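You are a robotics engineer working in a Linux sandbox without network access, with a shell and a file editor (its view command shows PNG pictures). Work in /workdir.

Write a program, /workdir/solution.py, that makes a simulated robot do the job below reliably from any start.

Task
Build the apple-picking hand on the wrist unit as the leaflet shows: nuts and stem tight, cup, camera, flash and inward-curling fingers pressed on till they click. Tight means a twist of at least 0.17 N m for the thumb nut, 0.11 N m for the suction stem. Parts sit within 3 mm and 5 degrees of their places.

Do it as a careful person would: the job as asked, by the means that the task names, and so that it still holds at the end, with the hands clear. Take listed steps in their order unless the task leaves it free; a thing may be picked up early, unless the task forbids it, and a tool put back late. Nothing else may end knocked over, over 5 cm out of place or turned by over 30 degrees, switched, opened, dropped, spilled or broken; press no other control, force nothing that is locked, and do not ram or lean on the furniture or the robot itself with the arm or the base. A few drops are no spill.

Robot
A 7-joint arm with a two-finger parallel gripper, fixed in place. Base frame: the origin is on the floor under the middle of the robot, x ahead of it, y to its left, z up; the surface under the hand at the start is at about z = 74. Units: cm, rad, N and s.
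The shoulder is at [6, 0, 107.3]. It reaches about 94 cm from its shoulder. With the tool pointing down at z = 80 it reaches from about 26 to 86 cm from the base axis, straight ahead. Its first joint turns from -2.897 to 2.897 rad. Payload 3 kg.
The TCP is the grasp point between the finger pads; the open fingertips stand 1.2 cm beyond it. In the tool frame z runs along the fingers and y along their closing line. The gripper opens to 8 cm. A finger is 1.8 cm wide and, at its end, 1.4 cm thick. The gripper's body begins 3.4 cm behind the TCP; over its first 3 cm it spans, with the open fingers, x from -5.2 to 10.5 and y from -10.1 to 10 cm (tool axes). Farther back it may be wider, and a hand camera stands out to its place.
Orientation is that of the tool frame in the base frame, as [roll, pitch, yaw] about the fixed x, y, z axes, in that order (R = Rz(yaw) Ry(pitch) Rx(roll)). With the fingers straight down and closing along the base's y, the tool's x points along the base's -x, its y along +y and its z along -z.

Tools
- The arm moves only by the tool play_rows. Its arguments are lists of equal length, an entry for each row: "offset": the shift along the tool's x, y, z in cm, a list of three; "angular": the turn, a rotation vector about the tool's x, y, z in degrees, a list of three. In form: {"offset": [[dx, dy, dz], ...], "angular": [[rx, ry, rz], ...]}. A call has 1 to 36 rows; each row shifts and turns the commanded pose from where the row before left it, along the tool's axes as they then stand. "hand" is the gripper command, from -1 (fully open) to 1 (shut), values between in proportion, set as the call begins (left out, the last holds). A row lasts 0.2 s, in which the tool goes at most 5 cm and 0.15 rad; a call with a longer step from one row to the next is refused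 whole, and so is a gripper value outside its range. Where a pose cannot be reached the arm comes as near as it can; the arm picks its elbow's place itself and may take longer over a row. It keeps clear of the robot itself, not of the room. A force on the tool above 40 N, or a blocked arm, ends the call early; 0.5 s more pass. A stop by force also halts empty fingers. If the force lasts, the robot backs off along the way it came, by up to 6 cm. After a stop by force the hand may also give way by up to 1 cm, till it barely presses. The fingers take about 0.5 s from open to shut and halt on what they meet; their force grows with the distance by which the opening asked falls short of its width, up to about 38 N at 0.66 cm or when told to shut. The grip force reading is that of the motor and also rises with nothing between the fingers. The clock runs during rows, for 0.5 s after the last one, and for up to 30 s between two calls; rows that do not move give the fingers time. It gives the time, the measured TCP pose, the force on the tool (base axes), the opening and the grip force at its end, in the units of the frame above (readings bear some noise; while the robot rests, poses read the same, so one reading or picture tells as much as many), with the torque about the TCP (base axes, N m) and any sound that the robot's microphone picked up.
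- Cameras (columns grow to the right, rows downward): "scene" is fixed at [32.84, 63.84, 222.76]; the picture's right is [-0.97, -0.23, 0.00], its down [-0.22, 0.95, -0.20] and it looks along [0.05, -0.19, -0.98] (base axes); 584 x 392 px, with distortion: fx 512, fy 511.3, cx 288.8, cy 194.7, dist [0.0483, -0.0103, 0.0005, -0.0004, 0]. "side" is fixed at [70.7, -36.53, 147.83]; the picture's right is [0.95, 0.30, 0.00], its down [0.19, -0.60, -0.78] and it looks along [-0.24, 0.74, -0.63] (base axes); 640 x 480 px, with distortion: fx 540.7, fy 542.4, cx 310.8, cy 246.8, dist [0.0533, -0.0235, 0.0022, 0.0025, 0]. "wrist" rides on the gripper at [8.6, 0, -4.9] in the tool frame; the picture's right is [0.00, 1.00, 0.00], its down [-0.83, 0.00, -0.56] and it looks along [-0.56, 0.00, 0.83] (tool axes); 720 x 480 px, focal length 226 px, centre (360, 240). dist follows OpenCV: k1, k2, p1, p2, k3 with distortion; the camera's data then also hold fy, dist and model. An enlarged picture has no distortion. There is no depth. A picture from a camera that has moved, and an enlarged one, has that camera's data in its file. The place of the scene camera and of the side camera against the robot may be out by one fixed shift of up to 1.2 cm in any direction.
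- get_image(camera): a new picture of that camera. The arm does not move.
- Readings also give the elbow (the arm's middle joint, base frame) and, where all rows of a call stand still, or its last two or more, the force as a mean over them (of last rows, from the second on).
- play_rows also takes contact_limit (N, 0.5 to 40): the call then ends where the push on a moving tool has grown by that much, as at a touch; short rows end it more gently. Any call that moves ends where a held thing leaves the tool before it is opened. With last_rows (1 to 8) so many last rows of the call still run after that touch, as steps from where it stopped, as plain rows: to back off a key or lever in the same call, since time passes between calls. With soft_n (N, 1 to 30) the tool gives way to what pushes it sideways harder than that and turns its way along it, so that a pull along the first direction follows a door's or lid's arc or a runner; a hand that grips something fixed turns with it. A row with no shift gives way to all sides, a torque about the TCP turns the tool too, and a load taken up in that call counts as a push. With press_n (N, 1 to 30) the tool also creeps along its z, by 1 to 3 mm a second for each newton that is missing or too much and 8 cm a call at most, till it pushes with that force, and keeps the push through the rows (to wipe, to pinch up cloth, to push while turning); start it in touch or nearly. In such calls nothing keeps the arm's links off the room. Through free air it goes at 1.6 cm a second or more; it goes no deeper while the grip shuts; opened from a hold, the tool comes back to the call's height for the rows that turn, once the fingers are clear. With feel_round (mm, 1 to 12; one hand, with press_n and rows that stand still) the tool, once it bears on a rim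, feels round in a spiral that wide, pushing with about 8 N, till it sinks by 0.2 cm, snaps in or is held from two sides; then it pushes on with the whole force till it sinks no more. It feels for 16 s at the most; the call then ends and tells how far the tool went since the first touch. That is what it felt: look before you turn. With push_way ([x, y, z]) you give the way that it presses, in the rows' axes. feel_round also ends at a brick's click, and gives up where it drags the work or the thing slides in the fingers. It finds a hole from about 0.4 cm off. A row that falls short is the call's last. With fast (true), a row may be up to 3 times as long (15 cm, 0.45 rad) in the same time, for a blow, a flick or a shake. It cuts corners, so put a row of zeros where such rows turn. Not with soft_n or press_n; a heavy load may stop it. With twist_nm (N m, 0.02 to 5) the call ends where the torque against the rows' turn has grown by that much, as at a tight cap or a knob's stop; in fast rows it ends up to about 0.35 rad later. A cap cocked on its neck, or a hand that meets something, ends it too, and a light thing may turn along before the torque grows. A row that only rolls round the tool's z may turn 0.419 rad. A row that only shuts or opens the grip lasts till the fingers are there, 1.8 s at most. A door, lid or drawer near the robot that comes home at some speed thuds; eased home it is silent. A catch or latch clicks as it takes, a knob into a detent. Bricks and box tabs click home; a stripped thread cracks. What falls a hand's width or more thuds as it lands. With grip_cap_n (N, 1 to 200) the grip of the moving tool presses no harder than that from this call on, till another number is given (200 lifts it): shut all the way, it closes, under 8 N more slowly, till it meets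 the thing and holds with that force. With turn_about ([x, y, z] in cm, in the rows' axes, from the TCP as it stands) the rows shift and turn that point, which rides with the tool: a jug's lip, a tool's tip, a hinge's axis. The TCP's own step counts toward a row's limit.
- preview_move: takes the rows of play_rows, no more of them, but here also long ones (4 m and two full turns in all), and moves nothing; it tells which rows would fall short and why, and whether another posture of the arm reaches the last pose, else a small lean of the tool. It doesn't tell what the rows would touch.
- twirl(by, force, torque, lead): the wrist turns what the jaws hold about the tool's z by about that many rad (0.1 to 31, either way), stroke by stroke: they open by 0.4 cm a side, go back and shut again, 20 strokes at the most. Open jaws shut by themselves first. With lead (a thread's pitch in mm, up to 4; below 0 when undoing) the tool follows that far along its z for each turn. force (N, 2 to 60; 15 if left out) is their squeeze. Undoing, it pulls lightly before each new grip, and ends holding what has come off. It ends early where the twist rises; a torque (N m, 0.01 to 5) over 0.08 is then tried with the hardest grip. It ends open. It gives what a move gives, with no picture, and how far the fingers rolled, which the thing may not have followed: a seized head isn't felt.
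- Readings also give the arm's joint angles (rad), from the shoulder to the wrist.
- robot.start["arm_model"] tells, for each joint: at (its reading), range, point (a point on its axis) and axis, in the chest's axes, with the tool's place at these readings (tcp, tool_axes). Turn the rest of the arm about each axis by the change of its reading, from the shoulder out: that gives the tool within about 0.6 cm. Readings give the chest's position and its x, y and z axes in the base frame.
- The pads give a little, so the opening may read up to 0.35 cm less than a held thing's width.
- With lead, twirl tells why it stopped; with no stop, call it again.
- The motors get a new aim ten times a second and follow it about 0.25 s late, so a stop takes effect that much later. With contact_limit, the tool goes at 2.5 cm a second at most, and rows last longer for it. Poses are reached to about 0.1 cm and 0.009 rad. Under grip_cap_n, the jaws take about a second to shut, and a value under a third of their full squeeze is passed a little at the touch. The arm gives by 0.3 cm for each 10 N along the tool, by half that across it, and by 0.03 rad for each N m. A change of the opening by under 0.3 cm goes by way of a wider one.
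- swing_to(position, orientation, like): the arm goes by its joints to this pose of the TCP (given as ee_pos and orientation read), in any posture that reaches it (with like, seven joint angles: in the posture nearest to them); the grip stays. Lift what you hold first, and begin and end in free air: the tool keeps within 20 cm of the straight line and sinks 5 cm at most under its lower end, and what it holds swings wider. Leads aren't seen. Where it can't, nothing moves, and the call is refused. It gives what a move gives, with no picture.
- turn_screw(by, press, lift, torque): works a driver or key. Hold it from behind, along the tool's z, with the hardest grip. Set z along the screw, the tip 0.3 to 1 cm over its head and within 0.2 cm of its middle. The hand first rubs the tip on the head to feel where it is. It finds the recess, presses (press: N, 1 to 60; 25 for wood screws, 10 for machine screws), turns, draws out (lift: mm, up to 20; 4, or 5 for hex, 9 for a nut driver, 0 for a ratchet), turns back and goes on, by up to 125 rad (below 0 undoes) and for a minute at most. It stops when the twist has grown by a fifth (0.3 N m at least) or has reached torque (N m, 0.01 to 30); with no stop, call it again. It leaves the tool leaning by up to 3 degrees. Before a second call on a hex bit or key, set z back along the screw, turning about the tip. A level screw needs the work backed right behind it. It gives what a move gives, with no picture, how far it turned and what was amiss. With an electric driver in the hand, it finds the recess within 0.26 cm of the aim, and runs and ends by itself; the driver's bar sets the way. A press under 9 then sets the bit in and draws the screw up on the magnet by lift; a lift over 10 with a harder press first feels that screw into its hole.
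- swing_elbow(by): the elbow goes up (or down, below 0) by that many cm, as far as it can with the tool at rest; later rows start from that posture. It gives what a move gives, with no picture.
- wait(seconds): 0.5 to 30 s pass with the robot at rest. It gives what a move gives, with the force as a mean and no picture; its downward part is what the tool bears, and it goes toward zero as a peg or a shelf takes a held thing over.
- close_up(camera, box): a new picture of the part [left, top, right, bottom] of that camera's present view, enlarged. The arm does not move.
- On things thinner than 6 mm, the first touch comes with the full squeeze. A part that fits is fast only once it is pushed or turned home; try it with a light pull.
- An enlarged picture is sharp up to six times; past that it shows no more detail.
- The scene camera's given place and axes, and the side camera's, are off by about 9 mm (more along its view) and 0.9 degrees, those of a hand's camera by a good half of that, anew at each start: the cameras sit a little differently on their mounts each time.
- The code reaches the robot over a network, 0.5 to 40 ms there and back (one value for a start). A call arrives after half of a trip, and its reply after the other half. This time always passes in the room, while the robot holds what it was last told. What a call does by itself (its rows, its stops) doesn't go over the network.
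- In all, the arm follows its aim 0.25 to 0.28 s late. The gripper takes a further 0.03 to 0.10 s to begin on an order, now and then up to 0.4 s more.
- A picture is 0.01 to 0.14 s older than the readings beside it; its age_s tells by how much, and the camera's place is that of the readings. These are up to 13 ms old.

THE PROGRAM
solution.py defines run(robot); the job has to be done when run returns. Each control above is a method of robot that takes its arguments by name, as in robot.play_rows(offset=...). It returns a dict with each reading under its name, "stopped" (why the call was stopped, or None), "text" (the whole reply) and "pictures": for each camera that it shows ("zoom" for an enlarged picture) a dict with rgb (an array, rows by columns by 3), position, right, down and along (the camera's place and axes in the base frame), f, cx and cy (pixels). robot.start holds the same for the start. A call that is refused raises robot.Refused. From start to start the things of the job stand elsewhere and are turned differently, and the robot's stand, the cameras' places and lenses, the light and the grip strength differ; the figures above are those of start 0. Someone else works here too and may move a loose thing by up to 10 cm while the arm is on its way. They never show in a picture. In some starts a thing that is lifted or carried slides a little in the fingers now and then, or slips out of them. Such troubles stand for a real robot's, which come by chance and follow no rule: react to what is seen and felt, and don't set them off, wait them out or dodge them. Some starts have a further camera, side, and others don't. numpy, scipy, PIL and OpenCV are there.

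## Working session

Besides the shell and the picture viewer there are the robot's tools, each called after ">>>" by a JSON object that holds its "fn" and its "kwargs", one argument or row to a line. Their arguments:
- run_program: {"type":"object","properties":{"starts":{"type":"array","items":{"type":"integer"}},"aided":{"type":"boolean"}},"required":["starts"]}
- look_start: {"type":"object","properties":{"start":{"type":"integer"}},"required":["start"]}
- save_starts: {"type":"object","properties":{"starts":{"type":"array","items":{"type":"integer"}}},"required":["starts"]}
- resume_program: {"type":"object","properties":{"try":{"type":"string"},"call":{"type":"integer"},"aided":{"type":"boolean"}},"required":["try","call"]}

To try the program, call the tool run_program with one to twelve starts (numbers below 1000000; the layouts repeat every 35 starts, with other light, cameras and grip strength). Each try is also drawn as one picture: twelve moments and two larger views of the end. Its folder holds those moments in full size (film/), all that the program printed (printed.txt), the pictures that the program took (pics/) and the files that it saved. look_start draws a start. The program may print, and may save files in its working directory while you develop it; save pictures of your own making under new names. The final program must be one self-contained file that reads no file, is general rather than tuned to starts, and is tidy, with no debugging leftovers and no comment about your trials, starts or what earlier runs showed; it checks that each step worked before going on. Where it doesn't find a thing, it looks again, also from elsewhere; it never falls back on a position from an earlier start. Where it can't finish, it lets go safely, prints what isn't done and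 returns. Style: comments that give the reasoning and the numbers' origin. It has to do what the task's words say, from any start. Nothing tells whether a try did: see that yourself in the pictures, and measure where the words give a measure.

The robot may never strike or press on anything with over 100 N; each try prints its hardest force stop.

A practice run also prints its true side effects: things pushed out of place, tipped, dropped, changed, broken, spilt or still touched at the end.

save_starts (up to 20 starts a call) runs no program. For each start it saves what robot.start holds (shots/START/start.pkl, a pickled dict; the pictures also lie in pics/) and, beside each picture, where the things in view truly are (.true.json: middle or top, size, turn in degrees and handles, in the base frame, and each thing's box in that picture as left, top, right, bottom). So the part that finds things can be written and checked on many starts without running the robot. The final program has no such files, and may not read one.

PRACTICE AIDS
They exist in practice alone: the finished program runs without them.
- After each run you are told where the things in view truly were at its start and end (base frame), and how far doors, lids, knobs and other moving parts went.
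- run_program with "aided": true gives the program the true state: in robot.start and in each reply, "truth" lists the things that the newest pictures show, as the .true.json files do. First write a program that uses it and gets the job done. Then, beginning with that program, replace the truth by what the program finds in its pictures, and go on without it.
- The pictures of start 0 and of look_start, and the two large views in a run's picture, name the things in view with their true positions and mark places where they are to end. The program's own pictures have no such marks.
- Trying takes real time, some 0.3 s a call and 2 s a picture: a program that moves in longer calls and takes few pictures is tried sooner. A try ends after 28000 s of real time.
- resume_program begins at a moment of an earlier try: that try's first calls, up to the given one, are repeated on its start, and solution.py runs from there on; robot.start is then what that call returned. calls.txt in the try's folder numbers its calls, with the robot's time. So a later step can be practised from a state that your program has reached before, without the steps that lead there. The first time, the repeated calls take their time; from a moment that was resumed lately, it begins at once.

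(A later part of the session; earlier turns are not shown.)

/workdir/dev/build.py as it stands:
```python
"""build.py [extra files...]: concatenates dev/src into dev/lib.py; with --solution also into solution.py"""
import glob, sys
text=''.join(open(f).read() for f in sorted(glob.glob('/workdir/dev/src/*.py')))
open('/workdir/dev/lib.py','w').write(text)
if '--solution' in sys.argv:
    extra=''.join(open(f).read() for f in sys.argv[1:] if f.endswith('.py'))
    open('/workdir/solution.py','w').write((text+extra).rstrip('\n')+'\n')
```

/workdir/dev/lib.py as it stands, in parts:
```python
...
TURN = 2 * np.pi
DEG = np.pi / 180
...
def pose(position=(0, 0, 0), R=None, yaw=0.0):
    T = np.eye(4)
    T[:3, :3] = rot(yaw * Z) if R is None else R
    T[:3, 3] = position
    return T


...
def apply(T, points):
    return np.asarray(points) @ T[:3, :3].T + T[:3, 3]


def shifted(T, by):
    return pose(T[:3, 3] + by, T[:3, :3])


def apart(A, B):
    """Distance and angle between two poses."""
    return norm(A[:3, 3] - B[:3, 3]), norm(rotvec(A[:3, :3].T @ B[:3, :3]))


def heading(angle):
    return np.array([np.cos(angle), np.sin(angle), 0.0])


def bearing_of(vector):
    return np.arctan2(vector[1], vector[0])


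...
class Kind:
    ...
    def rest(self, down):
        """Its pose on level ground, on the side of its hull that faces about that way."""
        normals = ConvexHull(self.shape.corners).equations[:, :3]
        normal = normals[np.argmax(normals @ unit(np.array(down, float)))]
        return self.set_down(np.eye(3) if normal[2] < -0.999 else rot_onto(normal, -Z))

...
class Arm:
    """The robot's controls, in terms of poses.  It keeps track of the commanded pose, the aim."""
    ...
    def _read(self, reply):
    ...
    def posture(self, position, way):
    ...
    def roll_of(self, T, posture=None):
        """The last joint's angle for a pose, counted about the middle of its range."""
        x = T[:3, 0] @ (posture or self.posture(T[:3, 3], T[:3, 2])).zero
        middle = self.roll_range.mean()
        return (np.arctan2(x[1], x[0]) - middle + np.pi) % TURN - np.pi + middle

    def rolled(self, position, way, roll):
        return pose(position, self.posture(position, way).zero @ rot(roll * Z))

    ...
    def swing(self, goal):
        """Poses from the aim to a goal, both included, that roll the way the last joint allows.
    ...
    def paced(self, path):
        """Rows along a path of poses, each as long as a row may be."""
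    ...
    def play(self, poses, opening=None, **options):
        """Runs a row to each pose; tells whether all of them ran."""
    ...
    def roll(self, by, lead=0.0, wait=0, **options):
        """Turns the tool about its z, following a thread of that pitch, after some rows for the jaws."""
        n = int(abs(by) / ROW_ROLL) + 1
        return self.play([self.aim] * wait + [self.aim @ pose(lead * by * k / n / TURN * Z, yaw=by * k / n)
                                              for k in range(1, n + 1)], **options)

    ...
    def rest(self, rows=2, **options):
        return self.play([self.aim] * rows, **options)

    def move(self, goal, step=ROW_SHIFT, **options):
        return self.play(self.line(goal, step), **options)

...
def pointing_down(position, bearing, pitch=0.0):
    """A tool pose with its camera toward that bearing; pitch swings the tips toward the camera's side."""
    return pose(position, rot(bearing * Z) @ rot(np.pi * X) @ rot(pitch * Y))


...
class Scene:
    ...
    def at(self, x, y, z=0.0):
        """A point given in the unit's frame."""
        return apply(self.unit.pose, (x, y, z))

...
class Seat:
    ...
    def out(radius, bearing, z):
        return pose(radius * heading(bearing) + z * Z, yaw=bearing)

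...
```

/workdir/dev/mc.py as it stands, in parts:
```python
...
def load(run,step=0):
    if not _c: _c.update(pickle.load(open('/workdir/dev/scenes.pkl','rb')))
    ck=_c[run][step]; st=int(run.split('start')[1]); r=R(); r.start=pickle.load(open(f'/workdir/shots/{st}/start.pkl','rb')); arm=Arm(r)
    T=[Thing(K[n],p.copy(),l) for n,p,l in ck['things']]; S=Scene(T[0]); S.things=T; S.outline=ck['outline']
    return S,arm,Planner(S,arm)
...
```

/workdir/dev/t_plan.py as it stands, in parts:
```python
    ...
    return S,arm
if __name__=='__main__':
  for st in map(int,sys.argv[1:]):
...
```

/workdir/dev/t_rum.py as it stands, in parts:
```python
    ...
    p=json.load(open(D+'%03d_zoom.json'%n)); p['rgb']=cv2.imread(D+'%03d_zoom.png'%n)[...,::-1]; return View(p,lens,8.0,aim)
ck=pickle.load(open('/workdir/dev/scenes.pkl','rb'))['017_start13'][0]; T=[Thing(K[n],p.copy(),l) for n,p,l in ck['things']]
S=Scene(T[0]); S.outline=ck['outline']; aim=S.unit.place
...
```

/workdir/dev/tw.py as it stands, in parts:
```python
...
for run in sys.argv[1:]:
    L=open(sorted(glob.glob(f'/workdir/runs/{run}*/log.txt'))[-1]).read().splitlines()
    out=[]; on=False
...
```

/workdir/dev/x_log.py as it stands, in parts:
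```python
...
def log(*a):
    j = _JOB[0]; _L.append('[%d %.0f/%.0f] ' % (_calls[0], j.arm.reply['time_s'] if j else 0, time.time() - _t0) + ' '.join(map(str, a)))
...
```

View /tmp/m.png

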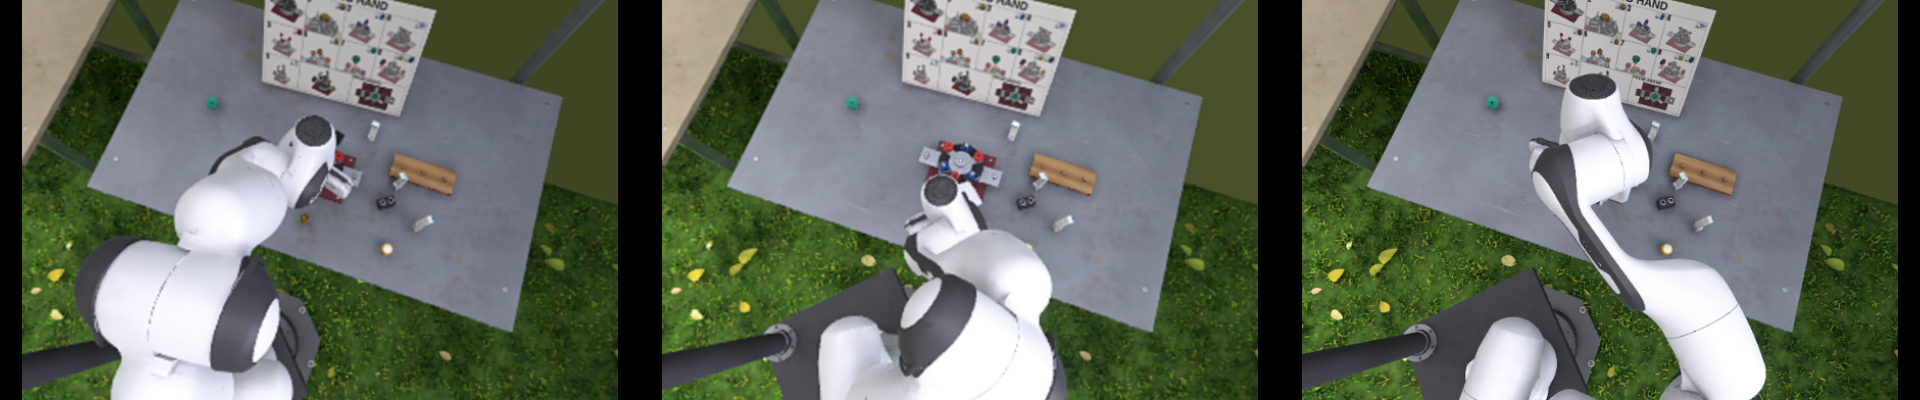

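```bash
cd /workdir && cat > dev/x_elbow.py <<'E'


np.set_printoptions(precision=2, suppress=True, linewidth=220)
def run(robot):
    arm = Arm(robot); L = []
    def say(tag):
        r = arm.reply; P = arm.posture(arm.at[:3, 3], arm.at[:3, 2])
        print(tag, arm.at[:3, 3].round(1), 'q', np.array(r['joint angles']), 'off', (np.array(r['elbow']) - P.elbow).round(1), 'bend %.2f' % P.bend, 'q7 %.2f' % arm.roll_of(arm.at), (arm.stopped or '')[:60], '%.0f' % r['time_s'])
    def go(p, roll, tag):
        arm.play(arm.paced(arm.swing(arm.rolled(np.array(p, float), -Z, roll)))); say(tag)
    def dip():
        go((30.6, 30.9, 87.5), -0.5, 'above')
        for z in (80, 79, 77.7, 76.4, 80.5):
            arm.move(pose((30.6, 30.9, z), arm.aim[:3, :3]), contact_limit=5); say('dip')
        arm.move(shifted(arm.aim, 8 * Z)); say('up')
        arm.move(pose((44.5, 37.5, 89), arm.aim[:3, :3])); say('unit')
    def strokes(n):
        first, last = arm.roll_range + (0.15, -0.15)
        for _ in range(n):
            arm.roll(first - arm.last_joint); say('first'); arm.roll(last - arm.last_joint); say('last')
        arm.roll(0.16 - arm.last_joint); say('mid')
    say('start'); arm.rest(3, opening=4)
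    go((44.5, 37.5, 89), 0, 'unit'); strokes(1)
    dip(); strokes(3)
    go((25.4, 69.3, 87.5), 0, 'cup'); print(arm.reply['text'][:900])
    for _ in range(2):
        T = arm.at; arm._read(robot.swing_elbow(by=40)); say('elbow'); print(apart(T, arm.at), [l for l in arm.reply['text'].split('\n') if 'elbow' in l or 'stop' in l]); arm.aim = arm.at
    go((25.4, 69.3, 87.5), 0, 'cup')
    go((44.5, 37.5, 89), 0, 'unit'); dip()
    T = arm.at; arm._read(robot.swing_elbow(by=40)); say('elbow'); print(apart(T, arm.at)); arm.aim = arm.at
    strokes(2)
    go((25.4, 69.3, 87.5), 0, 'cup')
    go((44.5, 37.5, 89), 0, 'unit'); dip(); strokes(2)
    arm.move(shifted(arm.aim, 15 * Z)); say('high')
    b = bearing_of(arm.at[:3, 3] - arm.shoulder)
    arm._read(robot.swing_to(position=arm.reply['ee_pos'], orientation=arm.reply['orientation'], like=[b, 0.1, 0, 2.0, 0, 1.0, arm.roll_of(arm.at)])); say('swing'); arm.aim = arm.at
    go((25.4, 69.3, 87.5), 0, 'cup')
E
python3 dev/build.py --solution dev/x_elbow.py
```

```text
(no output)
```

>>> {"fn": "run_program", "kwargs": {
  "starts": [14],
  "aided": true
}}

```text
start 14: the program ran to its end; ended at 113 s after 57 calls; force stops 0; side effects: none; picture: runs/020_start14/film.png
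truly, at the start (base frame, cm): drive gear middle [53.3, 48.4, 74.8], turned 70.0 degrees; knuckle block middle [19.4, 64.7, 75.9], turned -74.0 degrees; knuckle block middle [8.0, 54.5, 75.9], turned 109.0 degrees; knuckle block middle [17.4, 47.2, 75.9], turned -68.0 degrees; three-armed cover middle [33.3, 55.0, 75.1], turned -106.0 degrees; thumb nut middle [44.3, 15.9, 75.2], turned 177.0 degrees; thumb nut middle [63.1, 3.9, 75.2], turned 137.0 degrees; thumb nut middle [31.8, 32.9, 75.2], turned -157.0 degrees; suction stem middle [34.6, 26.9, 75.6], turned -106.0 degrees; suction cup middle [25.4, 69.3, 75.4], turned 134.0 degrees; fruit camera middle [56.5, 21.1, 75.6], turned -101.0 degrees; flash head middle [50.4, 9.8, 75.6], turned 100.0 degrees; curved finger middle [62.3, 40.2, 79.4], turned 35.0 degrees; curved finger middle [61.9, 24.3, 79.4], turned 1.0 degrees; curved finger middle [61.1, 11.5, 79.4], turned 172.0 degrees
truly, at the end (base frame, cm): drive gear middle [53.3, 48.4, 74.8], turned 70.0 degrees; knuckle block middle [19.4, 64.7, 75.9], turned -74.0 degrees; knuckle block middle [8.0, 54.5, 75.9], turned 109.0 degrees; knuckle block middle [17.4, 47.2, 75.9], turned -68.0 degrees; three-armed cover middle [33.3, 55.0, 75.1], turned -106.0 degrees; thumb nut middle [44.3, 15.9, 75.2], turned 177.0 degrees; thumb nut middle [63.1, 3.9, 75.2], turned 137.0 degrees; thumb nut middle [31.8, 32.9, 75.2], turned -157.0 degrees; suction stem middle [34.6, 26.9, 75.6], turned -106.0 degrees; suction cup middle [25.4, 69.3, 75.4], turned 134.0 degrees; fruit camera middle [56.5, 21.1, 75.6], turned -101.0 degrees; flash head middle [50.4, 9.8, 75.6], turned 100.0 degrees; curved finger middle [62.3, 40.2, 79.4], turned 35.0 degrees; curved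 finger middle [61.9, 24.3, 79.4], turned 1.0 degrees; curved finger middle [61.1, 11.5, 79.4], turned 172.0 degrees; hand leaflet middle [63.4, 63.5, 87.3], turned -42.0 degrees
 off [ 1.3 -1.4 -0.2] bend 0.63 q7 -3.48  66
last [44.6 37.2 88.9] q [ 1.21  0.27 -0.44  2.27  0.2   0.64  1.73] off [-2.1  2.6 -0.4] bend 0.63 q7 1.86  69
first [44.7 37.2 88.9] q [ 0.5   0.26  0.26  2.27 -0.12  0.63 -3.29] off [ 1.6 -1.3 -0.2] bend 0.63 q7 -3.37  73
last [44.6 37.3 88.9] q [ 1.19  0.27 -0.41  2.26  0.18  0.64  1.74] off [-2.5  2.4 -0.3] bend 0.63 q7 1.86  76
mid [44.6 37.3 88.9] q [ 0.98  0.25 -0.21  2.27  0.08  0.62  0.21] off [-0.9  0.9 -0.2] bend 0.62 q7 0.27  77
cup [25.4 69.5 87.8] q [ 1.26  0.76  0.05  1.45 -0.05  0.95  0.03] off [ 0.8  0.  -0.1] bend 0.95 q7 0.00  80
unit [44.6 37.4 88.8] q [ 0.91  0.26 -0.13  2.27  0.07  0.63 -0.05] off [-0.8  0.5 -0.1] bend 0.63 q7 -0.01  82
above [30.6 30.7 87.4] q [ 0.93 -0.05 -0.03  2.75 -0.01  0.43 -0.5 ] off [ 0.1  0.2 -0.1] bend 0.43 q7 -0.51  84
dip [30.5 31.  80. ] q [ 0.99  0.21 -0.07  2.73  0.07  0.21 -0.55] off [-0.7  0.6 -0.1] bend 0.21 q7 -0.50  87
dip [30.6 31.  79.1] q [ 0.98  0.24 -0.06  2.72  0.09  0.18 -0.56] off [-0.8  0.6 -0. ] bend 0.18 q7 -0.50  88
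dip [30.6 31.  77.7] q [ 0.96  0.29 -0.04  2.71  0.1   0.14 -0.57] off [-0.6  0.6 -0. ] bend 0.14 q7 -0.50  89
dip [30.6 30.9 76.3] q [ 0.95  0.34 -0.03  2.69  0.1   0.1  -0.57] off [-0.4  0.4  0.3] bend 0.10 q7 -0.50  90
dip [30.6 31.  80.5] q [ 0.98  0.19 -0.07  2.73  0.06  0.22 -0.54] off [-0.4  0.6  0.1] bend 0.22 q7 -0.50  92
up [30.5 30.9 88.4] q [ 0.98 -0.08 -0.08  2.75 -0.02  0.47 -0.49] off [0.5 0.  0.3] bend 0.47 q7 -0.50  94
unit [44.5 37.6 88.9] q [ 0.89  0.25 -0.11  2.26  0.05  0.63 -0.67] off [-0.7  0.4  0.1] bend 0.63 q7 -0.63  95
first [44.5 37.6 88.9] q [ 0.55  0.26  0.22  2.27 -0.1   0.63 -3.4 ] off [ 1.2 -1.4 -0.2] bend 0.63 q7 -3.47  97
last [44.5 37.6 88.9] q [ 1.25  0.28 -0.47  2.26  0.21  0.64  1.73] off [-2.6  2.6 -0.1] bend 0.63 q7 1.87  100
first [44.5 37.6 88.9] q [ 0.52  0.26  0.25  2.27 -0.1   0.63 -3.29] off [ 1.5 -1.5  0. ] bend 0.63 q7 -3.37  103
last [44.5 37.6 88.9] q [ 1.27  0.28 -0.49  2.26  0.22  0.64  1.71] off [-2.7  3.1 -0.4] bend 0.62 q7 1.87  106
mid [44.6 37.6 88.9] q [ 1.06  0.26 -0.28  2.26  0.13  0.63  0.21] off [-1.4  1.5 -0. ] bend 0.63 q7 0.29  108
high [ 44.6  37.6 104.1] q [ 1.05  0.   -0.28  2.15  0.    0.99  0.3 ] off [0.  0.1 0. ] bend 0.99 q7 0.31  109
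swing [ 44.6  37.6 104.1] q [ 1.05  0.   -0.28  2.15  0.01  0.99  0.3 ] off [-0.   0.1  0.1] bend 0.99 q7 0.30  110
cup [25.2 69.2 87.3] q [ 1.3   0.75  0.01  1.48 -0.01  0.91  0.01] off [ 0.1  0.2 -0.1] bend 0.91 q7 0.01  113
```

```bash
cd /workdir && head -60 runs/020_start14/printed.txt | cut -c1-220
```

```text
start [ 31.   46.6 111.1] q [ 1.05 -0.08  0.03  2.06  0.    1.16  1.08] off [-0.1 -0.2  0.1] bend 1.16 q7 1.08  0
unit [44.4 37.3 88.9] q [ 0.83  0.24 -0.06  2.28  0.03  0.62 -0.03] off [-0.4  0.5  0.1] bend 0.62 q7 -0.01  4
first [44.4 37.6 89. ] q [ 0.36  0.27  0.41  2.27 -0.18  0.63 -3.35] off [ 2.1 -2.4 -0.2] bend 0.62 q7 -3.48  6
last [44.4 37.5 89. ] q [ 1.07  0.26 -0.3   2.27  0.13  0.63  1.73] off [-1.8  1.6 -0. ] bend 0.63 q7 1.82  9
mid [44.6 37.5 89. ] q [ 0.88  0.25 -0.11  2.26  0.05  0.63  0.2 ] off [-0.9  0.8 -0. ] bend 0.63 q7 0.23  10
above [30.8 30.9 87.6] q [ 0.88 -0.05  0.01  2.74 -0.01  0.45 -0.49] off [-0.3  0.2 -0.1] bend 0.45 q7 -0.49  12
dip [30.5 30.8 79.8] q [ 0.92  0.21 -0.02  2.73  0.    0.21 -0.5 ] off [-0.1 -0.2  0.4] bend 0.21 q7 -0.49  16
dip [30.6 30.9 79. ] q [ 0.92  0.24 -0.02  2.72  0.    0.19 -0.49] off [-0.3  0.4 -0.2] bend 0.19 q7 -0.48  17
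dip [30.7 30.9 77.7] q [ 0.92  0.29 -0.02  2.7   0.    0.15 -0.5 ] off [-0.3  0.3 -0.2] bend 0.15 q7 -0.47  18
dip [30.6 31.  76.5] q [ 0.92  0.34 -0.01  2.69  0.    0.12 -0.49] off [-0.2  0.2 -0.1] bend 0.12 q7 -0.46  19
dip [30.5 31.1 80.6] q [ 0.92  0.19 -0.02  2.72 -0.01  0.23 -0.48] off [-0.1  0.2 -0.3] bend 0.23 q7 -0.48  21
up [30.5 31.1 88.7] q [ 0.91 -0.08 -0.    2.74 -0.01  0.48 -0.48] off [-0.   0.2 -0.3] bend 0.49 q7 -0.48  22
unit [44.6 37.6 88.7] q [ 0.81  0.26 -0.04  2.26  0.02  0.63 -0.64] off [-0.5  0.3  0. ] bend 0.63 q7 -0.63  24
first [44.7 37.4 88.9] q [ 0.42  0.27  0.34  2.26 -0.15  0.64 -3.39] off [ 1.9 -1.9 -0.4] bend 0.63 q7 -3.50  26
last [44.6 37.5 88.9] q [ 1.19  0.27 -0.41  2.26  0.18  0.63  1.72] off [-2.2  2.6 -0.2] bend 0.63 q7 1.85  29
first [44.7 37.5 88.9] q [ 0.48  0.26  0.28  2.27 -0.13  0.62 -3.3 ] off [ 1.7 -1.3  0.1] bend 0.62 q7 -3.39  32
last [44.6 37.4 88.9] q [ 1.18  0.27 -0.4   2.26  0.17  0.64  1.73] off [-2.6  2.5 -0.1] bend 0.63 q7 1.85  35
first [44.6 37.4 88.9] q [ 0.48  0.26  0.28  2.27 -0.13  0.63 -3.3 ] off [ 1.4 -1.5 -0.1] bend 0.63 q7 -3.38  38
last [44.6 37.4 88.9] q [ 1.18  0.27 -0.4   2.27  0.18  0.63  1.72] off [-2.4  2.4 -0. ] bend 0.62 q7 1.85  42
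mid [44.7 37.4 88.9] q [ 0.93  0.25 -0.15  2.27  0.06  0.62  0.23] off [-0.9  0.6 -0.1] bend 0.63 q7 0.28  43
cup [25.2 69.3 87.4] q [ 1.25  0.75  0.07  1.47 -0.06  0.92  0.04] off [ 1.  -0.2 -0.1] bend 0.92 q7 0.01  45
time_s: 45.3
ee_pos: [25.18, 69.31, 87.41]
orientation: [-3.14, 0.0, -1.847]
contact_force: [1.5, -0.5, -0.3]
wrist_torque: [0.01, 0.04, 0.04]
grip_width: 4.04
finger_force: 0.1
joint angles: [1.25, 0.75, 0.065, 1.471, -0.059, 0.92, 0.038]
elbow: [14.33, 26.32, 124.7]
joints allow a turn about the tool's z of: [2.443, -4.014]
chest position: [-0.01, -0.01, 107.28]
chest axes: [[1.0, 0.0001, -0.0001], [-0.0001, 1.0, 0.0], [0.0001, 0.0, 1.0]]
elbow [25.1 69.4 87.4] q [ 1.25  0.75  0.07  1.47 -0.06  0.92  0.04] off [ 1.  -0.2 -0.1] bend 0.92 q7 0.01  46
(np.float64(0.0721110255092743), np.float64(0.0020000000000000005)) ['elbow: [14.33, 26.32, 124.7]']
elbow [25.1 69.4 87.4] q [ 1.25  0.75  0.07  1.47 -0.06  0.92  0.04] off [ 1.  -0.2 -0.1] bend 0.92 q7 0.01  47
(np.float64(0.014142135623733162), np.float64(0.0)) ['elbow: [14.33, 26.32, 124.7]']
cup [25.5 69.3 87.5] q [ 1.24  0.75  0.07  1.47 -0.06  0.92  0.03] off [ 0.8 -0.3 -0.2] bend 0.92 q7 0.00  48
unit [45.  37.5 88.9] q [ 0.86  0.26 -0.09  2.25  0.05  0.63 -0.05] off [-0.4  0.6 -0.1] bend 0.63 q7 -0.02  50
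above [30.5 30.9 87.7] q [ 0.88 -0.06  0.02  2.75 -0.01  0.46 -0.49] off [ 0.2 -0.3  0.2] bend 0.46 q7 -0.49  52
dip [30.5 30.8 80. ] q [ 0.96  0.21 -0.05  2.72  0.03  0.22 -0.52] off [-0.4  0.5  0.1] bend 0.22 q7 -0.48  55
dip [30.5 30.9 79. ] q [ 0.95  0.24 -0.04  2.71  0.03  0.19 -0.52] off [-0.5  0.2 -0. ] bend 0.19 q7 -0.48  56
dip [30.5 31.  77.6] q [ 0.95  0.29 -0.04  2.7   0.04  0.15 -0.52] off [-0.4  0.7  0.1] bend 0.15 q7 -0.47  58
dip [30.5 30.9 76.4] q [ 0.94  0.34 -0.03  2.69  0.04  0.12 -0.52] off [-0.6  0.6 -0.2] bend 0.12 q7 -0.46  58
dip [30.3 30.9 80.3] q [ 0.96  0.2  -0.04  2.73  0.02  0.23 -0.5 ] off [-0.3  0.4  0.1] bend 0.23 q7 -0.47  61
up [30.4 31.2 88.5] q [ 0.95 -0.08 -0.05  2.74 -0.02  0.48 -0.48] off [0.2 0.4 0.1] bend 0.49 q7 -0.48  62
unit [44.7 37.2 88.8] q [ 0.85  0.25 -0.08  2.27  0.03  0.62 -0.66] off [-0.6  0.7  0.2] bend 0.62 q7 -0.63  63
elbow [44.6 37.2 88.8] q [ 0.85  0.25 -0.08  2.27  0.03  0.62 -0.65] off [-0.4  0.4  0.1] bend 0.62 q7 -0.63  64
(np.float64(0.05099019513593303), np.float64(0.00099999999999989))
first [44.6 37.2 88.9] q [ 0.51  0.26  0.26  2.27 -0.11  0.63 -3.41] off [ 1.3 -1.4 -0.2] bend 0.63 q7 -3.48  66
last [44.6 37.2 88.9] q [ 1.21  0.27 -0.44  2.27  0.2   0.64  1.73] off [-2.1  2.6 -0.4] bend 0.63 q7 1.86  69
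first [44.7 37.2 88.9] q [ 0.5   0.26  0.26  2.27 -0.12  0.63 -3.29] off [ 1.6 -1.3 -0.2] bend 0.63 q7 -3.37  73
last [44.6 37.3 88.9] q [ 1.19  0.27 -0.41  2.26  0.18  0.64  1.74] off [-2.5  2.4 -0.3] bend 0.63 q7 1.86  76
mid [44.6 37.3 88.9] q [ 0.98  0.25 -0.21  2.27  0.08  0.62  0.21] off [-0.9  0.9 -0.2] bend 0.62 q7 0.27  77
cup [25.4 69.5 87.8] q [ 1.26  0.76  0.05  1.45 -0.05  0.95  0.03] off [ 0.8  0.  -0.1] bend 0.95 q7 0.00  80
unit [44.6 37.4 88.8] q [ 0.91  0.26 -0.13  2.27  0.07  0.63 -0.05] off [-0.8  0.5 -0.1] bend 0.63 q7 -0.01  82
above [30.6 30.7 87.4] q [ 0.93 -0.05 -0.03  2.75 -0.01  0.43 -0.5 ] off [ 0.1  0.2 -0.1] bend 0.43 q7 -0.51  84
dip [30.5 31.  80. ] q [ 0.99  0.21 -0.07  2.73  0.07  0.21 -0.55] off [-0.7  0.6 -0.1] bend 0.21 q7 -0.50  87
dip [30.6 31.  79.1] q [ 0.98  0.24 -0.06  2.72  0.09  0.18 -0.56] off [-0.8  0.6 -0. ] bend 0.18 q7 -0.50  88
dip [30.6 31.  77.7] q [ 0.96  0.29 -0.04  2.71  0.1   0.14 -0.57] off [-0.6  0.6 -0. ] bend 0.14 q7 -0.50  89
```

```bash
cd /workdir && export OMP_NUM_THREADS=1 && cat > dev/t_q7.py <<'E'
import sys,re,pickle,glob
sys.path.insert(0,'/workdir/dev')
from lib import *
def offsets(run):
    d=glob.glob(f'/workdir/runs/{run}*/')[-1]
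    D=pickle.load(open(d+'dev.pkl','rb')); Uu=D['things'][0][1]
    s=int(d.split('start')[-1].strip('/'))
    class R: start=pickle.load(open(f'/workdir/shots/{s%35}/start.pkl','rb'))
    arm=Arm(R); out=[]
    for l in open(d+'log.txt'):
        m=re.match(r'\[(\d+) .*\. play.*-> \[(.*?)\] y(\S+) t(\S+) .* q7 (\S+)',l)
        if m and float(m[4])<1.5:
            p=apply(Uu,np.array(m[2].split(),float)); yaw=float(m[3])*DEG+bearing_of(Uu[:3,0])
            T=pointing_down(p,yaw); q=float(m[5]); e=(q-arm.roll_of(T)+np.pi)%TURN-np.pi
            out.append((int(m[1]),p,q,e,arm.posture(p,-Z).bend))
    return out
if __name__=='__main__':
    np.set_printoptions(precision=1,suppress=True)
    if len(sys.argv)>2:
        for c,p,q,e,b in offsets(sys.argv[1]):
            if int(sys.argv[2])<=c<=int(sys.argv[3]): print(c,p,'q7 %.2f off %.2f bend %.2f'%(q,e,b))
    else:
        for d in sorted(glob.glob('/workdir/runs/01[4-9]*/log.txt')+glob.glob('/workdir/runs/02*/log.txt')):
            r=d.split('/')[-2]
            try: o=offsets(r)
            except Exception as e: print(r,'-',repr(e)[:50]); continue
            if o:
                w=max(o,key=lambda x:abs(x[3])); print(r,len(o),'worst',w[0],w[1],'q7 %.2f off %.2f bend %.2f'%w[2:], 'n>0.3:',sum(abs(x[3])>0.3 for x in o))
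E
python3 dev/t_q7.py; python3 dev/t_q7.py 019_start14 560 841 | awk 'NR%3==0' | head -70
```

```text
014_start11 431 worst 269 [52.7 32.7 84.7] q7 1.46 off -0.35 bend 0.58 n>0.3: 11
014_start19 361 worst 551 [52.8 19.8 83.4] q7 -0.95 off 0.48 bend 0.46 n>0.3: 111
014_start2 354 worst 275 [46.8 45.6 84.9] q7 -3.02 off 0.46 bend 0.65 n>0.3: 60
014_start4 377 worst 270 [70.5 -0.8 84.4] q7 -3.00 off 0.34 bend 0.71 n>0.3: 23
015_start10 1333 worst 1238 [63.  -9.9 86.2] q7 1.49 off -0.42 bend 0.63 n>0.3: 29
015_start13 455 worst 559 [ 44.5 -44.5  86.1] q7 1.46 off -0.49 bend 0.64 n>0.3: 47
015_start15 944 worst 1115 [ 58.4 -20.7  76. ] q7 -0.97 off -0.60 bend 0.41 n>0.3: 669
015_start16 397 worst 395 [36.  25.6 76.2] q7 -1.53 off -0.66 bend 0.10 n>0.3: 155
015_start17 1409 worst 1181 [58.9 37.6 84.6] q7 -3.02 off 0.43 bend 0.72 n>0.3: 293
015_start3 408 worst 109 [36.9 36.6 76.8] q7 0.77 off -0.70 bend 0.27 n>0.3: 293
016_start12 411 worst 350 [50.3 42.  84.6] q7 -3.01 off 0.32 bend 0.65 n>0.3: 12
016_start4 467 worst 354 [70.3 -9.1 84.4] q7 1.92 off -0.34 bend 0.72 n>0.3: 12
016_start5 445 worst 419 [37.6 44.8 84.8] q7 1.45 off -0.59 bend 0.55 n>0.3: 143
016_start7 422 worst 190 [59.8 32.7 85.2] q7 1.46 off -0.39 bend 0.69 n>0.3: 34
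016_start8 392 worst 497 [51.6 30.4 86.3] q7 1.42 off -0.64 bend 0.58 n>0.3: 135
016_start9 657 worst 1149 [48.1 34.  86.4] q7 1.42 off -0.69 bend 0.57 n>0.3: 349
017_start10 527 worst 179 [52.  17.3 76.7] q7 -0.48 off 0.49 bend 0.29 n>0.3: 92
017_start13 508 worst 597 [ 44.6 -44.5  86.2] q7 1.46 off -0.58 bend 0.64 n>0.3: 169
017_start15 575 worst 235 [60.  36.2 76.7] q7 -3.05 off 0.33 bend 0.60 n>0.3: 17
017_start16 555 worst 793 [55.1 34.  86.1] q7 1.48 off -0.53 bend 0.65 n>0.3: 74
017_start17 458 worst 558 [58.8 37.6 85.4] q7 1.46 off -0.53 bend 0.73 n>0.3: 92
017_start3 564 worst 105 [36.8 36.7 76.7] q7 0.73 off -0.75 bend 0.27 n>0.3: 313
018_start15 240 worst 171 [63.   5.2 76.7] q7 0.83 off -0.30 bend 0.44 n>0.3: 2
018_start16 152 worst 223 [12.  59.2 76.4] q7 -0.49 off 0.39 bend 0.48 n>0.3: 40
018_start17 175 worst 173 [17.6 64.1 76.7] q7 -2.28 off 0.31 bend 0.60 n>0.3: 1
018_start4 119 worst 107 [ 62.8 -21.6  78.4] q7 1.34 off -0.39 bend 0.54 n>0.3: 5
019_start13 132 worst 284 [  3.6 -69.4  83.4] q7 -1.81 off -0.21 bend 0.80 n>0.3: 0
019_start14 468 worst 745 [34.6 27.  76.5] q7 0.05 off 0.87 bend 0.11 n>0.3: 222
019_start18 412 worst 605 [44.8 37.2 81.7] q7 0.89 off -0.65 bend 0.47 n>0.3: 200
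019_start19 771 worst 1390 [48.2 41.1 84.9] q7 1.92 off -0.41 bend 0.62 n>0.3: 56
019_start2 169 worst 101 [43.6 42.2 82.4] q7 0.88 off -0.22 bend 0.53 n>0.3: 0
565 [62.6  3.5 87.1] q7 -1.37 off -0.40 bend 0.63
570 [62.9  3.7 77.1] q7 -1.51 off -0.53 bend 0.44
574 [62.8  3.8 79.8] q7 -1.46 off -0.48 bend 0.49
577 [41.2 33.7 86.9] q7 -1.05 off -0.25 bend 0.52
581 [41.3 34.  85.5] q7 -1.07 off -0.27 bend 0.49
584 [41.3 33.9 85.1] q7 -1.08 off -0.28 bend 0.48
587 [41.3 33.9 85.1] q7 -1.08 off -0.28 bend 0.48
590 [41.2 34.  84.4] q7 -1.08 off -0.28 bend 0.46
594 [41.2 34.1 86.9] q7 -3.40 off -0.10 bend 0.52
597 [41.1 34.1 85.5] q7 -3.41 off -0.12 bend 0.49
600 [41.1 34.1 85.3] q7 -2.99 off -0.14 bend 0.48
603 [41.1 34.1 85.2] q7 -3.00 off -0.15 bend 0.48
606 [41.2 34.1 85.1] q7 -3.00 off -0.14 bend 0.48
609 [41.1 34.1 84.9] q7 -2.99 off -0.14 bend 0.47
612 [41.1 34.1 84.8] q7 -3.00 off -0.15 bend 0.47
615 [41.1 34.1 84.7] q7 -2.99 off -0.14 bend 0.47
618 [41.1 34.1 84.5] q7 -3.00 off -0.15 bend 0.46
621 [41.2 34.1 84.5] q7 -0.55 off -0.39 bend 0.46
624 [41.2 34.1 84.5] q7 -0.39 off -0.40 bend 0.46
627 [41.2 34.1 84.5] q7 -0.24 off -0.43 bend 0.46
630 [41.2 34.1 84.5] q7 -0.08 off -0.45 bend 0.46
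633 [41.2 34.1 84.5] q7 0.08 off -0.47 bend 0.46
636 [41.2 34.1 84.5] q7 0.24 off -0.49 bend 0.46
643 [41.2 34.1 84.5] q7 0.39 off -0.51 bend 0.46
658 [41.2 34.1 84.5] q7 0.54 off -0.54 bend 0.46
673 [41.1 34.1 84.5] q7 0.71 off -0.56 bend 0.46
676 [41.1 34.1 84.5] q7 0.87 off -0.58 bend 0.46
679 [41.2 34.1 84.6] q7 1.03 off -0.61 bend 0.46
690 [41.2 34.1 84.6] q7 1.18 off -0.62 bend 0.46
705 [41.2 34.  84.6] q7 1.35 off -0.63 bend 0.46
712 [41.2 34.  84.6] q7 1.51 off -0.66 bend 0.46
715 [41.2 34.  84.6] q7 1.67 off -0.68 bend 0.46
726 [41.1 34.  84.6] q7 1.84 off -0.69 bend 0.46
737 [41.1 34.  88.5] q7 1.96 off -0.63 bend 0.56
743 [34.6 26.9 79.1] q7 -0.11 off 0.71 bend 0.18
746 [34.6 27.  76.5] q7 0.05 off 0.87 bend 0.11
750 [44.5 37.4 88.8] q7 -0.26 off 0.54 bend 0.62
754 [44.6 37.5 88. ] q7 -0.24 off 0.56 bend 0.61
757 [44.5 37.5 86.6] q7 -0.17 off 0.63 bend 0.57
761 [44.6 37.5 89.9] q7 -2.56 off 0.74 bend 0.65
764 [44.6 37.5 86.4] q7 -2.54 off 0.76 bend 0.57
767 [44.6 37.4 86.2] q7 -3.27 off 0.79 bend 0.57
770 [44.6 37.4 86.2] q7 -3.31 off 0.79 bend 0.56
773 [44.6 37.5 86.1] q7 -3.31 off 0.79 bend 0.56
776 [44.5 37.5 86. ] q7 -0.52 off 0.74 bend 0.56
779 [44.5 37.5 86. ] q7 -0.40 off 0.74 bend 0.56
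790 [44.5 37.5 86. ] q7 -0.23 off 0.73 bend 0.56
797 [44.5 37.5 86. ] q7 -0.06 off 0.71 bend 0.56
804 [44.5 37.5 86. ] q7 0.12 off 0.72 bend 0.56
815 [44.5 37.5 90. ] q7 0.15 off 0.68 bend 0.65
819 [38.9 46.9 87.5] q7 0.16 off 0.77 bend 0.64
822 [38.9 46.9 87.5] q7 0.16 off 0.77 bend 0.64
825 [38.9 46.9 87.5] q7 0.16 off 0.77 bend 0.64
828 [38.9 46.9 87.5] q7 0.16 off 0.77 bend 0.64
831 [38.9 46.9 87.5] q7 0.16 off 0.77 bend 0.64
834 [38.9 46.9 87.5] q7 0.16 off 0.77 bend 0.64
837 [38.9 46.9 87.5] q7 0.16 off 0.77 bend 0.64
840 [38.9 46.9 87.5] q7 0.16 off 0.77 bend 0.64
```

```bash
cd /workdir && cat > dev/x_elbow.py <<'E'


np.set_printoptions(precision=2, suppress=True, linewidth=220)
def run(robot):
    arm = Arm(robot); L = []
    def say(tag):
        r = arm.reply; P = arm.posture(arm.at[:3, 3], arm.at[:3, 2])
        print(tag, arm.at[:3, 3].round(1), 'q', np.array(r['joint angles']), 'off', (np.array(r['elbow']) - P.elbow).round(1), 'q7 %.2f' % arm.roll_of(arm.at), (arm.stopped or '')[:60], '%.0f' % r['time_s'])
    def go(p, roll, tag):
        arm.play(arm.paced(arm.swing(arm.rolled(np.array(p, float), -Z, roll)))); say(tag)
    def elbow(by):
        T = arm.at
        try: arm._read(robot.swing_elbow(by=by))
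        except robot.Refused as e: print('refused', e)
        say('elbow %d moved %.2f %.3f' % (by, *apart(T, arm.at))); arm.aim = arm.at
    def swing(dz=0.0):
        T = arm.at; b = bearing_of(arm.at[:3, 3] - arm.shoulder); P = arm.posture(T[:3, 3], T[:3, 2])
        q2 = np.arctan2((P.elbow - arm.shoulder) @ heading(b), (P.elbow - arm.shoulder)[2]) - 0.255
        like = [b, q2, 0, arm.reply['joint angles'][3], 0, P.bend, arm.roll_of(arm.at)]
        try: arm._read(robot.swing_to(position=list(np.array(arm.reply['ee_pos']) + dz * Z), orientation=arm.reply['orientation'], like=like))
        except robot.Refused as e: print('refused', e)
        say('swing to %s moved %.2f %.3f' % (np.array(like), *apart(T, arm.at))); arm.aim = arm.at
    def spoil():
        go((41.2, 34.1, 89), 0, 'unit'); arm.roll(1.9 - arm.last_joint); say('rolled'); elbow(-2)
        go((34.6, 26.9, 87.5), -0.5, 'near'); arm.move(shifted(arm.aim, -7 * Z)); say('down'); arm.move(shifted(arm.aim, 8 * Z)); say('up')
        go((44.5, 37.5, 92), 0, 'unit')
    arm.rest(3, opening=4)
    spoil(); go((25.4, 69.3, 92), 0, 'cup'); print([l for l in arm.reply['text'].split('\n') if not l.startswith(('chest', 'time', 'ee_', 'orient', 'contact', 'wrist', 'grip', 'finger', 'joint a'))])
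    elbow(40); elbow(40); go((25.4, 69.3, 92), 0, 'cup')
    spoil(); elbow(40); elbow(40); swing(); swing(3); go((25.4, 69.3, 92), 0, 'cup')
    spoil(); swing(); swing(3); go((25.4, 69.3, 92), 0, 'cup')
    go((41.2, 34.1, 89), 0, 'unit'); arm.roll(1.9 - arm.last_joint); say('rolled'); elbow(40); elbow(-1); elbow(1); elbow(-1); swing()
E
python3 dev/build.py --solution dev/x_elbow.py
```

```text
(no output)
```

>>> {"fn": "run_program", "kwargs": {
  "starts": [14],
  "aided": true
}}

```text
start 14: the program ran to its end; ended at 75 s after 41 calls; force stops 0; side effects: none; picture: runs/021_start14/film.png
truly, at the start (base frame, cm): drive gear middle [53.3, 48.4, 74.8], turned 70.0 degrees; knuckle block middle [19.4, 64.7, 75.9], turned -74.0 degrees; knuckle block middle [8.0, 54.5, 75.9], turned 109.0 degrees; knuckle block middle [17.4, 47.2, 75.9], turned -68.0 degrees; three-armed cover middle [33.3, 55.0, 75.1], turned -106.0 degrees; thumb nut middle [44.3, 15.9, 75.2], turned 177.0 degrees; thumb nut middle [63.1, 3.9, 75.2], turned 137.0 degrees; thumb nut middle [31.8, 32.9, 75.2], turned -157.0 degrees; suction stem middle [34.6, 26.9, 75.6], turned -106.0 degrees; suction cup middle [25.4, 69.3, 75.4], turned 134.0 degrees; fruit camera middle [56.5, 21.1, 75.6], turned -101.0 degrees; flash head middle [50.4, 9.8, 75.6], turned 100.0 degrees; curved finger middle [62.3, 40.2, 79.4], turned 35.0 degrees; curved finger middle [61.9, 24.3, 79.4], turned 1.0 degrees; curved finger middle [61.1, 11.5, 79.4], turned 172.0 degrees
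truly, at the end (base frame, cm): drive gear middle [53.3, 48.4, 74.8], turned 70.0 degrees; knuckle block middle [19.4, 64.7, 75.9], turned -74.0 degrees; knuckle block middle [8.0, 54.5, 75.9], turned 109.0 degrees; knuckle block middle [17.4, 47.2, 75.9], turned -68.0 degrees; three-armed cover middle [33.3, 55.0, 75.1], turned -106.0 degrees; thumb nut middle [44.3, 15.9, 75.2], turned 177.0 degrees; thumb nut middle [63.1, 3.9, 75.2], turned 137.0 degrees; thumb nut middle [31.8, 32.9, 75.2], turned -157.0 degrees; suction stem middle [34.6, 26.9, 75.6], turned -106.0 degrees; suction cup middle [25.4, 69.3, 75.4], turned 134.0 degrees; fruit camera middle [56.5, 21.1, 75.6], turned -101.0 degrees; flash head middle [50.4, 9.8, 75.6], turned 100.0 degrees; curved finger middle [62.3, 40.2, 79.4], turned 35.0 degrees; curved finger middle [61.9, 24.3, 79.4], turned 1.0 degrees; curved finger middle [61.1, 11.5, 79.4], turned 172.0 degrees; peg board middle [70.0, 24.0, 75.1], turned -45.0 degrees
44.6 37.5 91.8] q [ 1.31  0.22 -0.53  2.25  0.17  0.7  -0.12] off [-2.5  2.5 -0.3] q7 0.00  37
swing to [0.77 0.19 0.   2.25 0.   0.7  0.  ] moved 0.06 0.005 [44.6 37.5 91.8] q [ 0.77  0.19  0.    2.25  0.    0.7  -0.01] off [ 0.1  0.1 -0.2] q7 -0.00  38
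swing to [ 0.77  0.19  0.    2.25  0.    0.7  -0.  ] moved 3.07 0.003 [44.6 37.6 94.9] q [ 0.77  0.14  0.    2.24  0.    0.77 -0.01] off [ 0.2 -0.1  0. ] q7 -0.01  39
cup [25.6 69.4 92. ] q [ 1.12  0.7   0.23  1.44 -0.17  1.02  0.09] off [ 2.5 -0.7 -0.2] q7 -0.00  42
unit [41.3 33.8 89.1] q [ 0.69  0.13  0.07  2.44 -0.01  0.58 -0.  ] off [ 0.1  0.  -0.1] q7 -0.02  44
rolled [41.2 34.  89. ] q [ 0.83  0.13 -0.07  2.44  0.01  0.57  1.9 ] off [-0.6  0.1 -0.2] q7 1.91  46
elbow -2 moved 0.04 0.009 [41.2 34.  89. ] q [ 1.94  0.34 -1.13  2.41  0.52  0.65  1.53] off [-6.8  7.  -1.4] q7 1.90  48
near [34.6 27.  87.5] q [ 1.81 -0.11 -1.1   2.75 -0.23  0.46 -0.34] off [ 2.3 -2.4 -0.1] q7 -0.50  52
down [34.7 26.8 80.3] q [ 1.62  0.29 -0.72  2.69  0.7   0.3  -1.  ] off [-5.9  5.7 -1.1] q7 -0.50  53
up [34.7 26.8 88.3] q [ 1.85 -0.18 -1.16  2.74 -0.34  0.5  -0.26] off [ 3.8 -4.4 -0.1] q7 -0.50  54
unit [44.5 37.6 92.1] q [ 1.8   0.37 -1.04  2.23  0.47  0.78 -0.32] off [-6.4  6.8 -1.4] q7 0.00  56
swing to [0.77 0.19 0.   2.23 0.   0.71 0.  ] moved 0.04 0.004 [44.5 37.6 92.1] q [0.77 0.19 0.   2.25 0.   0.7  0.01] off [-0.2 -0.1 -0. ] q7 0.01  58
swing to [0.77 0.19 0.   2.25 0.   0.71 0.01] moved 2.97 0.000 [44.5 37.6 95.1] q [0.77 0.13 0.   2.24 0.   0.77 0.01] off [ 0.  -0.1 -0.2] q7 0.01  59
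cup [25.6 69.3 92. ] q [ 1.12  0.7   0.23  1.44 -0.17  1.02  0.09] off [ 2.3 -0.7 -0.3] q7 0.00  62
unit [41.1 34.1 89. ] q [ 0.69  0.13  0.07  2.44 -0.01  0.57  0.01] off [ 0.   0.1 -0.1] q7 -0.01  65
rolled [41.1 34.1 89. ] q [ 0.83  0.14 -0.06  2.43  0.01  0.57  1.89] off [-0.4  0.2 -0.4] q7 1.90  67
elbow 40 moved 0.02 0.000 [41.1 34.1 89. ] q [ 0.83  0.14 -0.06  2.43  0.01  0.57  1.89] off [-0.4  0.2 -0.4] q7 1.90  68
elbow -1 moved 0.06 0.004 [41.2 34.1 89. ] q [ 1.67  0.22 -0.87  2.42  0.3   0.6   1.68] off [-4.   3.8 -0.6] q7 1.89  70
elbow 1 moved 0.01 0.002 [41.2 34.1 89. ] q [ 1.1   0.14 -0.33  2.43  0.09  0.58  1.83] off [-1.1  1.2 -0.2] q7 1.90  71
elbow -1 moved 0.01 0.002 [41.2 34.1 89. ] q [ 1.7   0.23 -0.9   2.42  0.32  0.6   1.67] off [-4.1  3.7 -0.4] q7 1.89  73
swing to [0.77 0.14 0.   2.42 0.   0.57 1.89] moved 0.02 0.004 [41.2 34.1 89. ] q [0.77 0.14 0.   2.44 0.01 0.57 1.89] off [0.1 0.3 0.2] q7 1.89  75
```

```bash
cd /workdir && cat runs/021_start14/printed.txt | cut -c1-330
```

```text
unit [41.  33.8 88.9] q [ 0.87  0.13 -0.1   2.44  0.02  0.57 -0.01] off [-0.4  0.5  0.2] q7 0.00  4
rolled [41.1 34.  88.9] q [ 1.    0.14 -0.22  2.44  0.05  0.57  1.88] off [-0.9  0.7 -0. ] q7 1.92  5
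elbow -2 moved 0.02 0.006 [41.1 34.  88.9] q [ 1.97  0.36 -1.16  2.41  0.56  0.66  1.52] off [-7.4  7.4 -1.9] q7 1.91  7
near [34.6 26.9 87.5] q [ 1.86 -0.13 -1.16  2.75 -0.27  0.45 -0.31] off [ 2.8 -3.2 -0.2] q7 -0.50  11
down [34.8 26.9 80.3] q [ 1.65  0.3  -0.75  2.68  0.71  0.31 -1.01] off [-6.   5.7 -1.2] q7 -0.50  12
up [34.8 27.  88.4] q [ 1.87 -0.18 -1.19  2.73 -0.36  0.5  -0.24] off [ 4.1 -4.6 -0.2] q7 -0.50  14
unit [44.2 37.6 92.3] q [ 1.83  0.36 -1.06  2.24  0.46  0.76 -0.31] off [-6.6  7.  -1.7] q7 0.01  16
cup [25.5 69.2 91.9] q [ 1.78  0.81 -0.66  1.43  0.53  1.09 -0.27] off [-8.   2.3 -2.1] q7 -0.00  18
['elbow: [5.24, 27.73, 124.26]', "joints allow a turn about the tool's z of: [2.443, -3.665]"]
elbow 40 moved 0.08 0.008 [25.6 69.3 91.9] q [ 1.55  0.72 -0.34  1.45  0.26  1.02 -0.14] off [-4.1  1.1 -0.3] q7 -0.00  19
elbow 40 moved 0.02 0.000 [25.6 69.3 91.9] q [ 1.56  0.72 -0.34  1.45  0.26  1.02 -0.14] off [-4.1  1.1 -0.3] q7 -0.00  20
cup [25.5 69.3 92. ] q [ 1.56  0.72 -0.34  1.45  0.26  1.02 -0.14] off [-4.1  1.2 -0.4] q7 -0.00  21
unit [41.  34.  89.1] q [ 1.4   0.16 -0.61  2.44  0.16  0.58 -0.11] off [-2.1  2.1 -0.2] q7 0.00  23
rolled [41.1 34.1 89. ] q [ 1.71  0.23 -0.92  2.43  0.32  0.6   1.79] off [-4.2  4.1 -0.6] q7 2.02  25
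elbow -2 moved 0.05 0.010 [41.1 34.1 89.1] q [ 2.02  0.4  -1.21  2.4   0.62  0.69  1.57] off [-8.3  8.2 -2.3] q7 2.01  26
near [34.7 27.  87.4] q [ 1.93 -0.13 -1.24  2.74 -0.29  0.46 -0.29] off [ 2.8 -3.4 -0.3] q7 -0.50  30
down [34.6 26.9 80.2] q [ 1.64  0.3  -0.73  2.69  0.71  0.3  -1.01] off [-5.9  5.8 -0.9] q7 -0.49  32
up [34.5 26.8 88.5] q [ 1.87 -0.21 -1.19  2.74 -0.41  0.52 -0.21] off [ 4.6 -4.7 -0.9] q7 -0.50  33
unit [44.6 37.6 91.8] q [ 1.8   0.38 -1.04  2.23  0.47  0.77 -0.33] off [-6.8  7.1 -1.4] q7 0.00  34
elbow 40 moved 0.05 0.005 [44.6 37.5 91.8] q [ 1.31  0.22 -0.53  2.25  0.17  0.7  -0.12] off [-2.5  2.5 -0.3] q7 0.00  36
elbow 40 moved 0.01 0.002 [44.6 37.5 91.8] q [ 1.31  0.22 -0.53  2.25  0.17  0.7  -0.12] off [-2.5  2.5 -0.3] q7 0.00  37
swing to [0.77 0.19 0.   2.25 0.   0.7  0.  ] moved 0.06 0.005 [44.6 37.5 91.8] q [ 0.77  0.19  0.    2.25  0.    0.7  -0.01] off [ 0.1  0.1 -0.2] q7 -0.00  38
swing to [ 0.77  0.19  0.    2.25  0.    0.7  -0.  ] moved 3.07 0.003 [44.6 37.6 94.9] q [ 0.77  0.14  0.    2.24  0.    0.77 -0.01] off [ 0.2 -0.1  0. ] q7 -0.01  39
cup [25.6 69.4 92. ] q [ 1.12  0.7   0.23  1.44 -0.17  1.02  0.09] off [ 2.5 -0.7 -0.2] q7 -0.00  42
unit [41.3 33.8 89.1] q [ 0.69  0.13  0.07  2.44 -0.01  0.58 -0.  ] off [ 0.1  0.  -0.1] q7 -0.02  44
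rolled [41.2 34.  89. ] q [ 0.83  0.13 -0.07  2.44  0.01  0.57  1.9 ] off [-0.6  0.1 -0.2] q7 1.91  46
elbow -2 moved 0.04 0.009 [41.2 34.  89. ] q [ 1.94  0.34 -1.13  2.41  0.52  0.65  1.53] off [-6.8  7.  -1.4] q7 1.90  48
near [34.6 27.  87.5] q [ 1.81 -0.11 -1.1   2.75 -0.23  0.46 -0.34] off [ 2.3 -2.4 -0.1] q7 -0.50  52
down [34.7 26.8 80.3] q [ 1.62  0.29 -0.72  2.69  0.7   0.3  -1.  ] off [-5.9  5.7 -1.1] q7 -0.50  53
up [34.7 26.8 88.3] q [ 1.85 -0.18 -1.16  2.74 -0.34  0.5  -0.26] off [ 3.8 -4.4 -0.1] q7 -0.50  54
unit [44.5 37.6 92.1] q [ 1.8   0.37 -1.04  2.23  0.47  0.78 -0.32] off [-6.4  6.8 -1.4] q7 0.00  56
swing to [0.77 0.19 0.   2.23 0.   0.71 0.  ] moved 0.04 0.004 [44.5 37.6 92.1] q [0.77 0.19 0.   2.25 0.   0.7  0.01] off [-0.2 -0.1 -0. ] q7 0.01  58
swing to [0.77 0.19 0.   2.25 0.   0.71 0.01] moved 2.97 0.000 [44.5 37.6 95.1] q [0.77 0.13 0.   2.24 0.   0.77 0.01] off [ 0.  -0.1 -0.2] q7 0.01  59
cup [25.6 69.3 92. ] q [ 1.12  0.7   0.23  1.44 -0.17  1.02  0.09] off [ 2.3 -0.7 -0.3] q7 0.00  62
unit [41.1 34.1 89. ] q [ 0.69  0.13  0.07  2.44 -0.01  0.57  0.01] off [ 0.   0.1 -0.1] q7 -0.01  65
rolled [41.1 34.1 89. ] q [ 0.83  0.14 -0.06  2.43  0.01  0.57  1.89] off [-0.4  0.2 -0.4] q7 1.90  67
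elbow 40 moved 0.02 0.000 [41.1 34.1 89. ] q [ 0.83  0.14 -0.06  2.43  0.01  0.57  1.89] off [-0.4  0.2 -0.4] q7 1.90  68
elbow -1 moved 0.06 0.004 [41.2 34.1 89. ] q [ 1.67  0.22 -0.87  2.42  0.3   0.6   1.68] off [-4.   3.8 -0.6] q7 1.89  70
elbow 1 moved 0.01 0.002 [41.2 34.1 89. ] q [ 1.1   0.14 -0.33  2.43  0.09  0.58  1.83] off [-1.1  1.2 -0.2] q7 1.90  71
elbow -1 moved 0.01 0.002 [41.2 34.1 89. ] q [ 1.7   0.23 -0.9   2.42  0.32  0.6   1.67] off [-4.1  3.7 -0.4] q7 1.89  73
swing to [0.77 0.14 0.   2.42 0.   0.57 1.89] moved 0.02 0.004 [41.2 34.1 89. ] q [0.77 0.14 0.   2.44 0.01 0.57 1.89] off [0.1 0.3 0.2] q7 1.89  75
```

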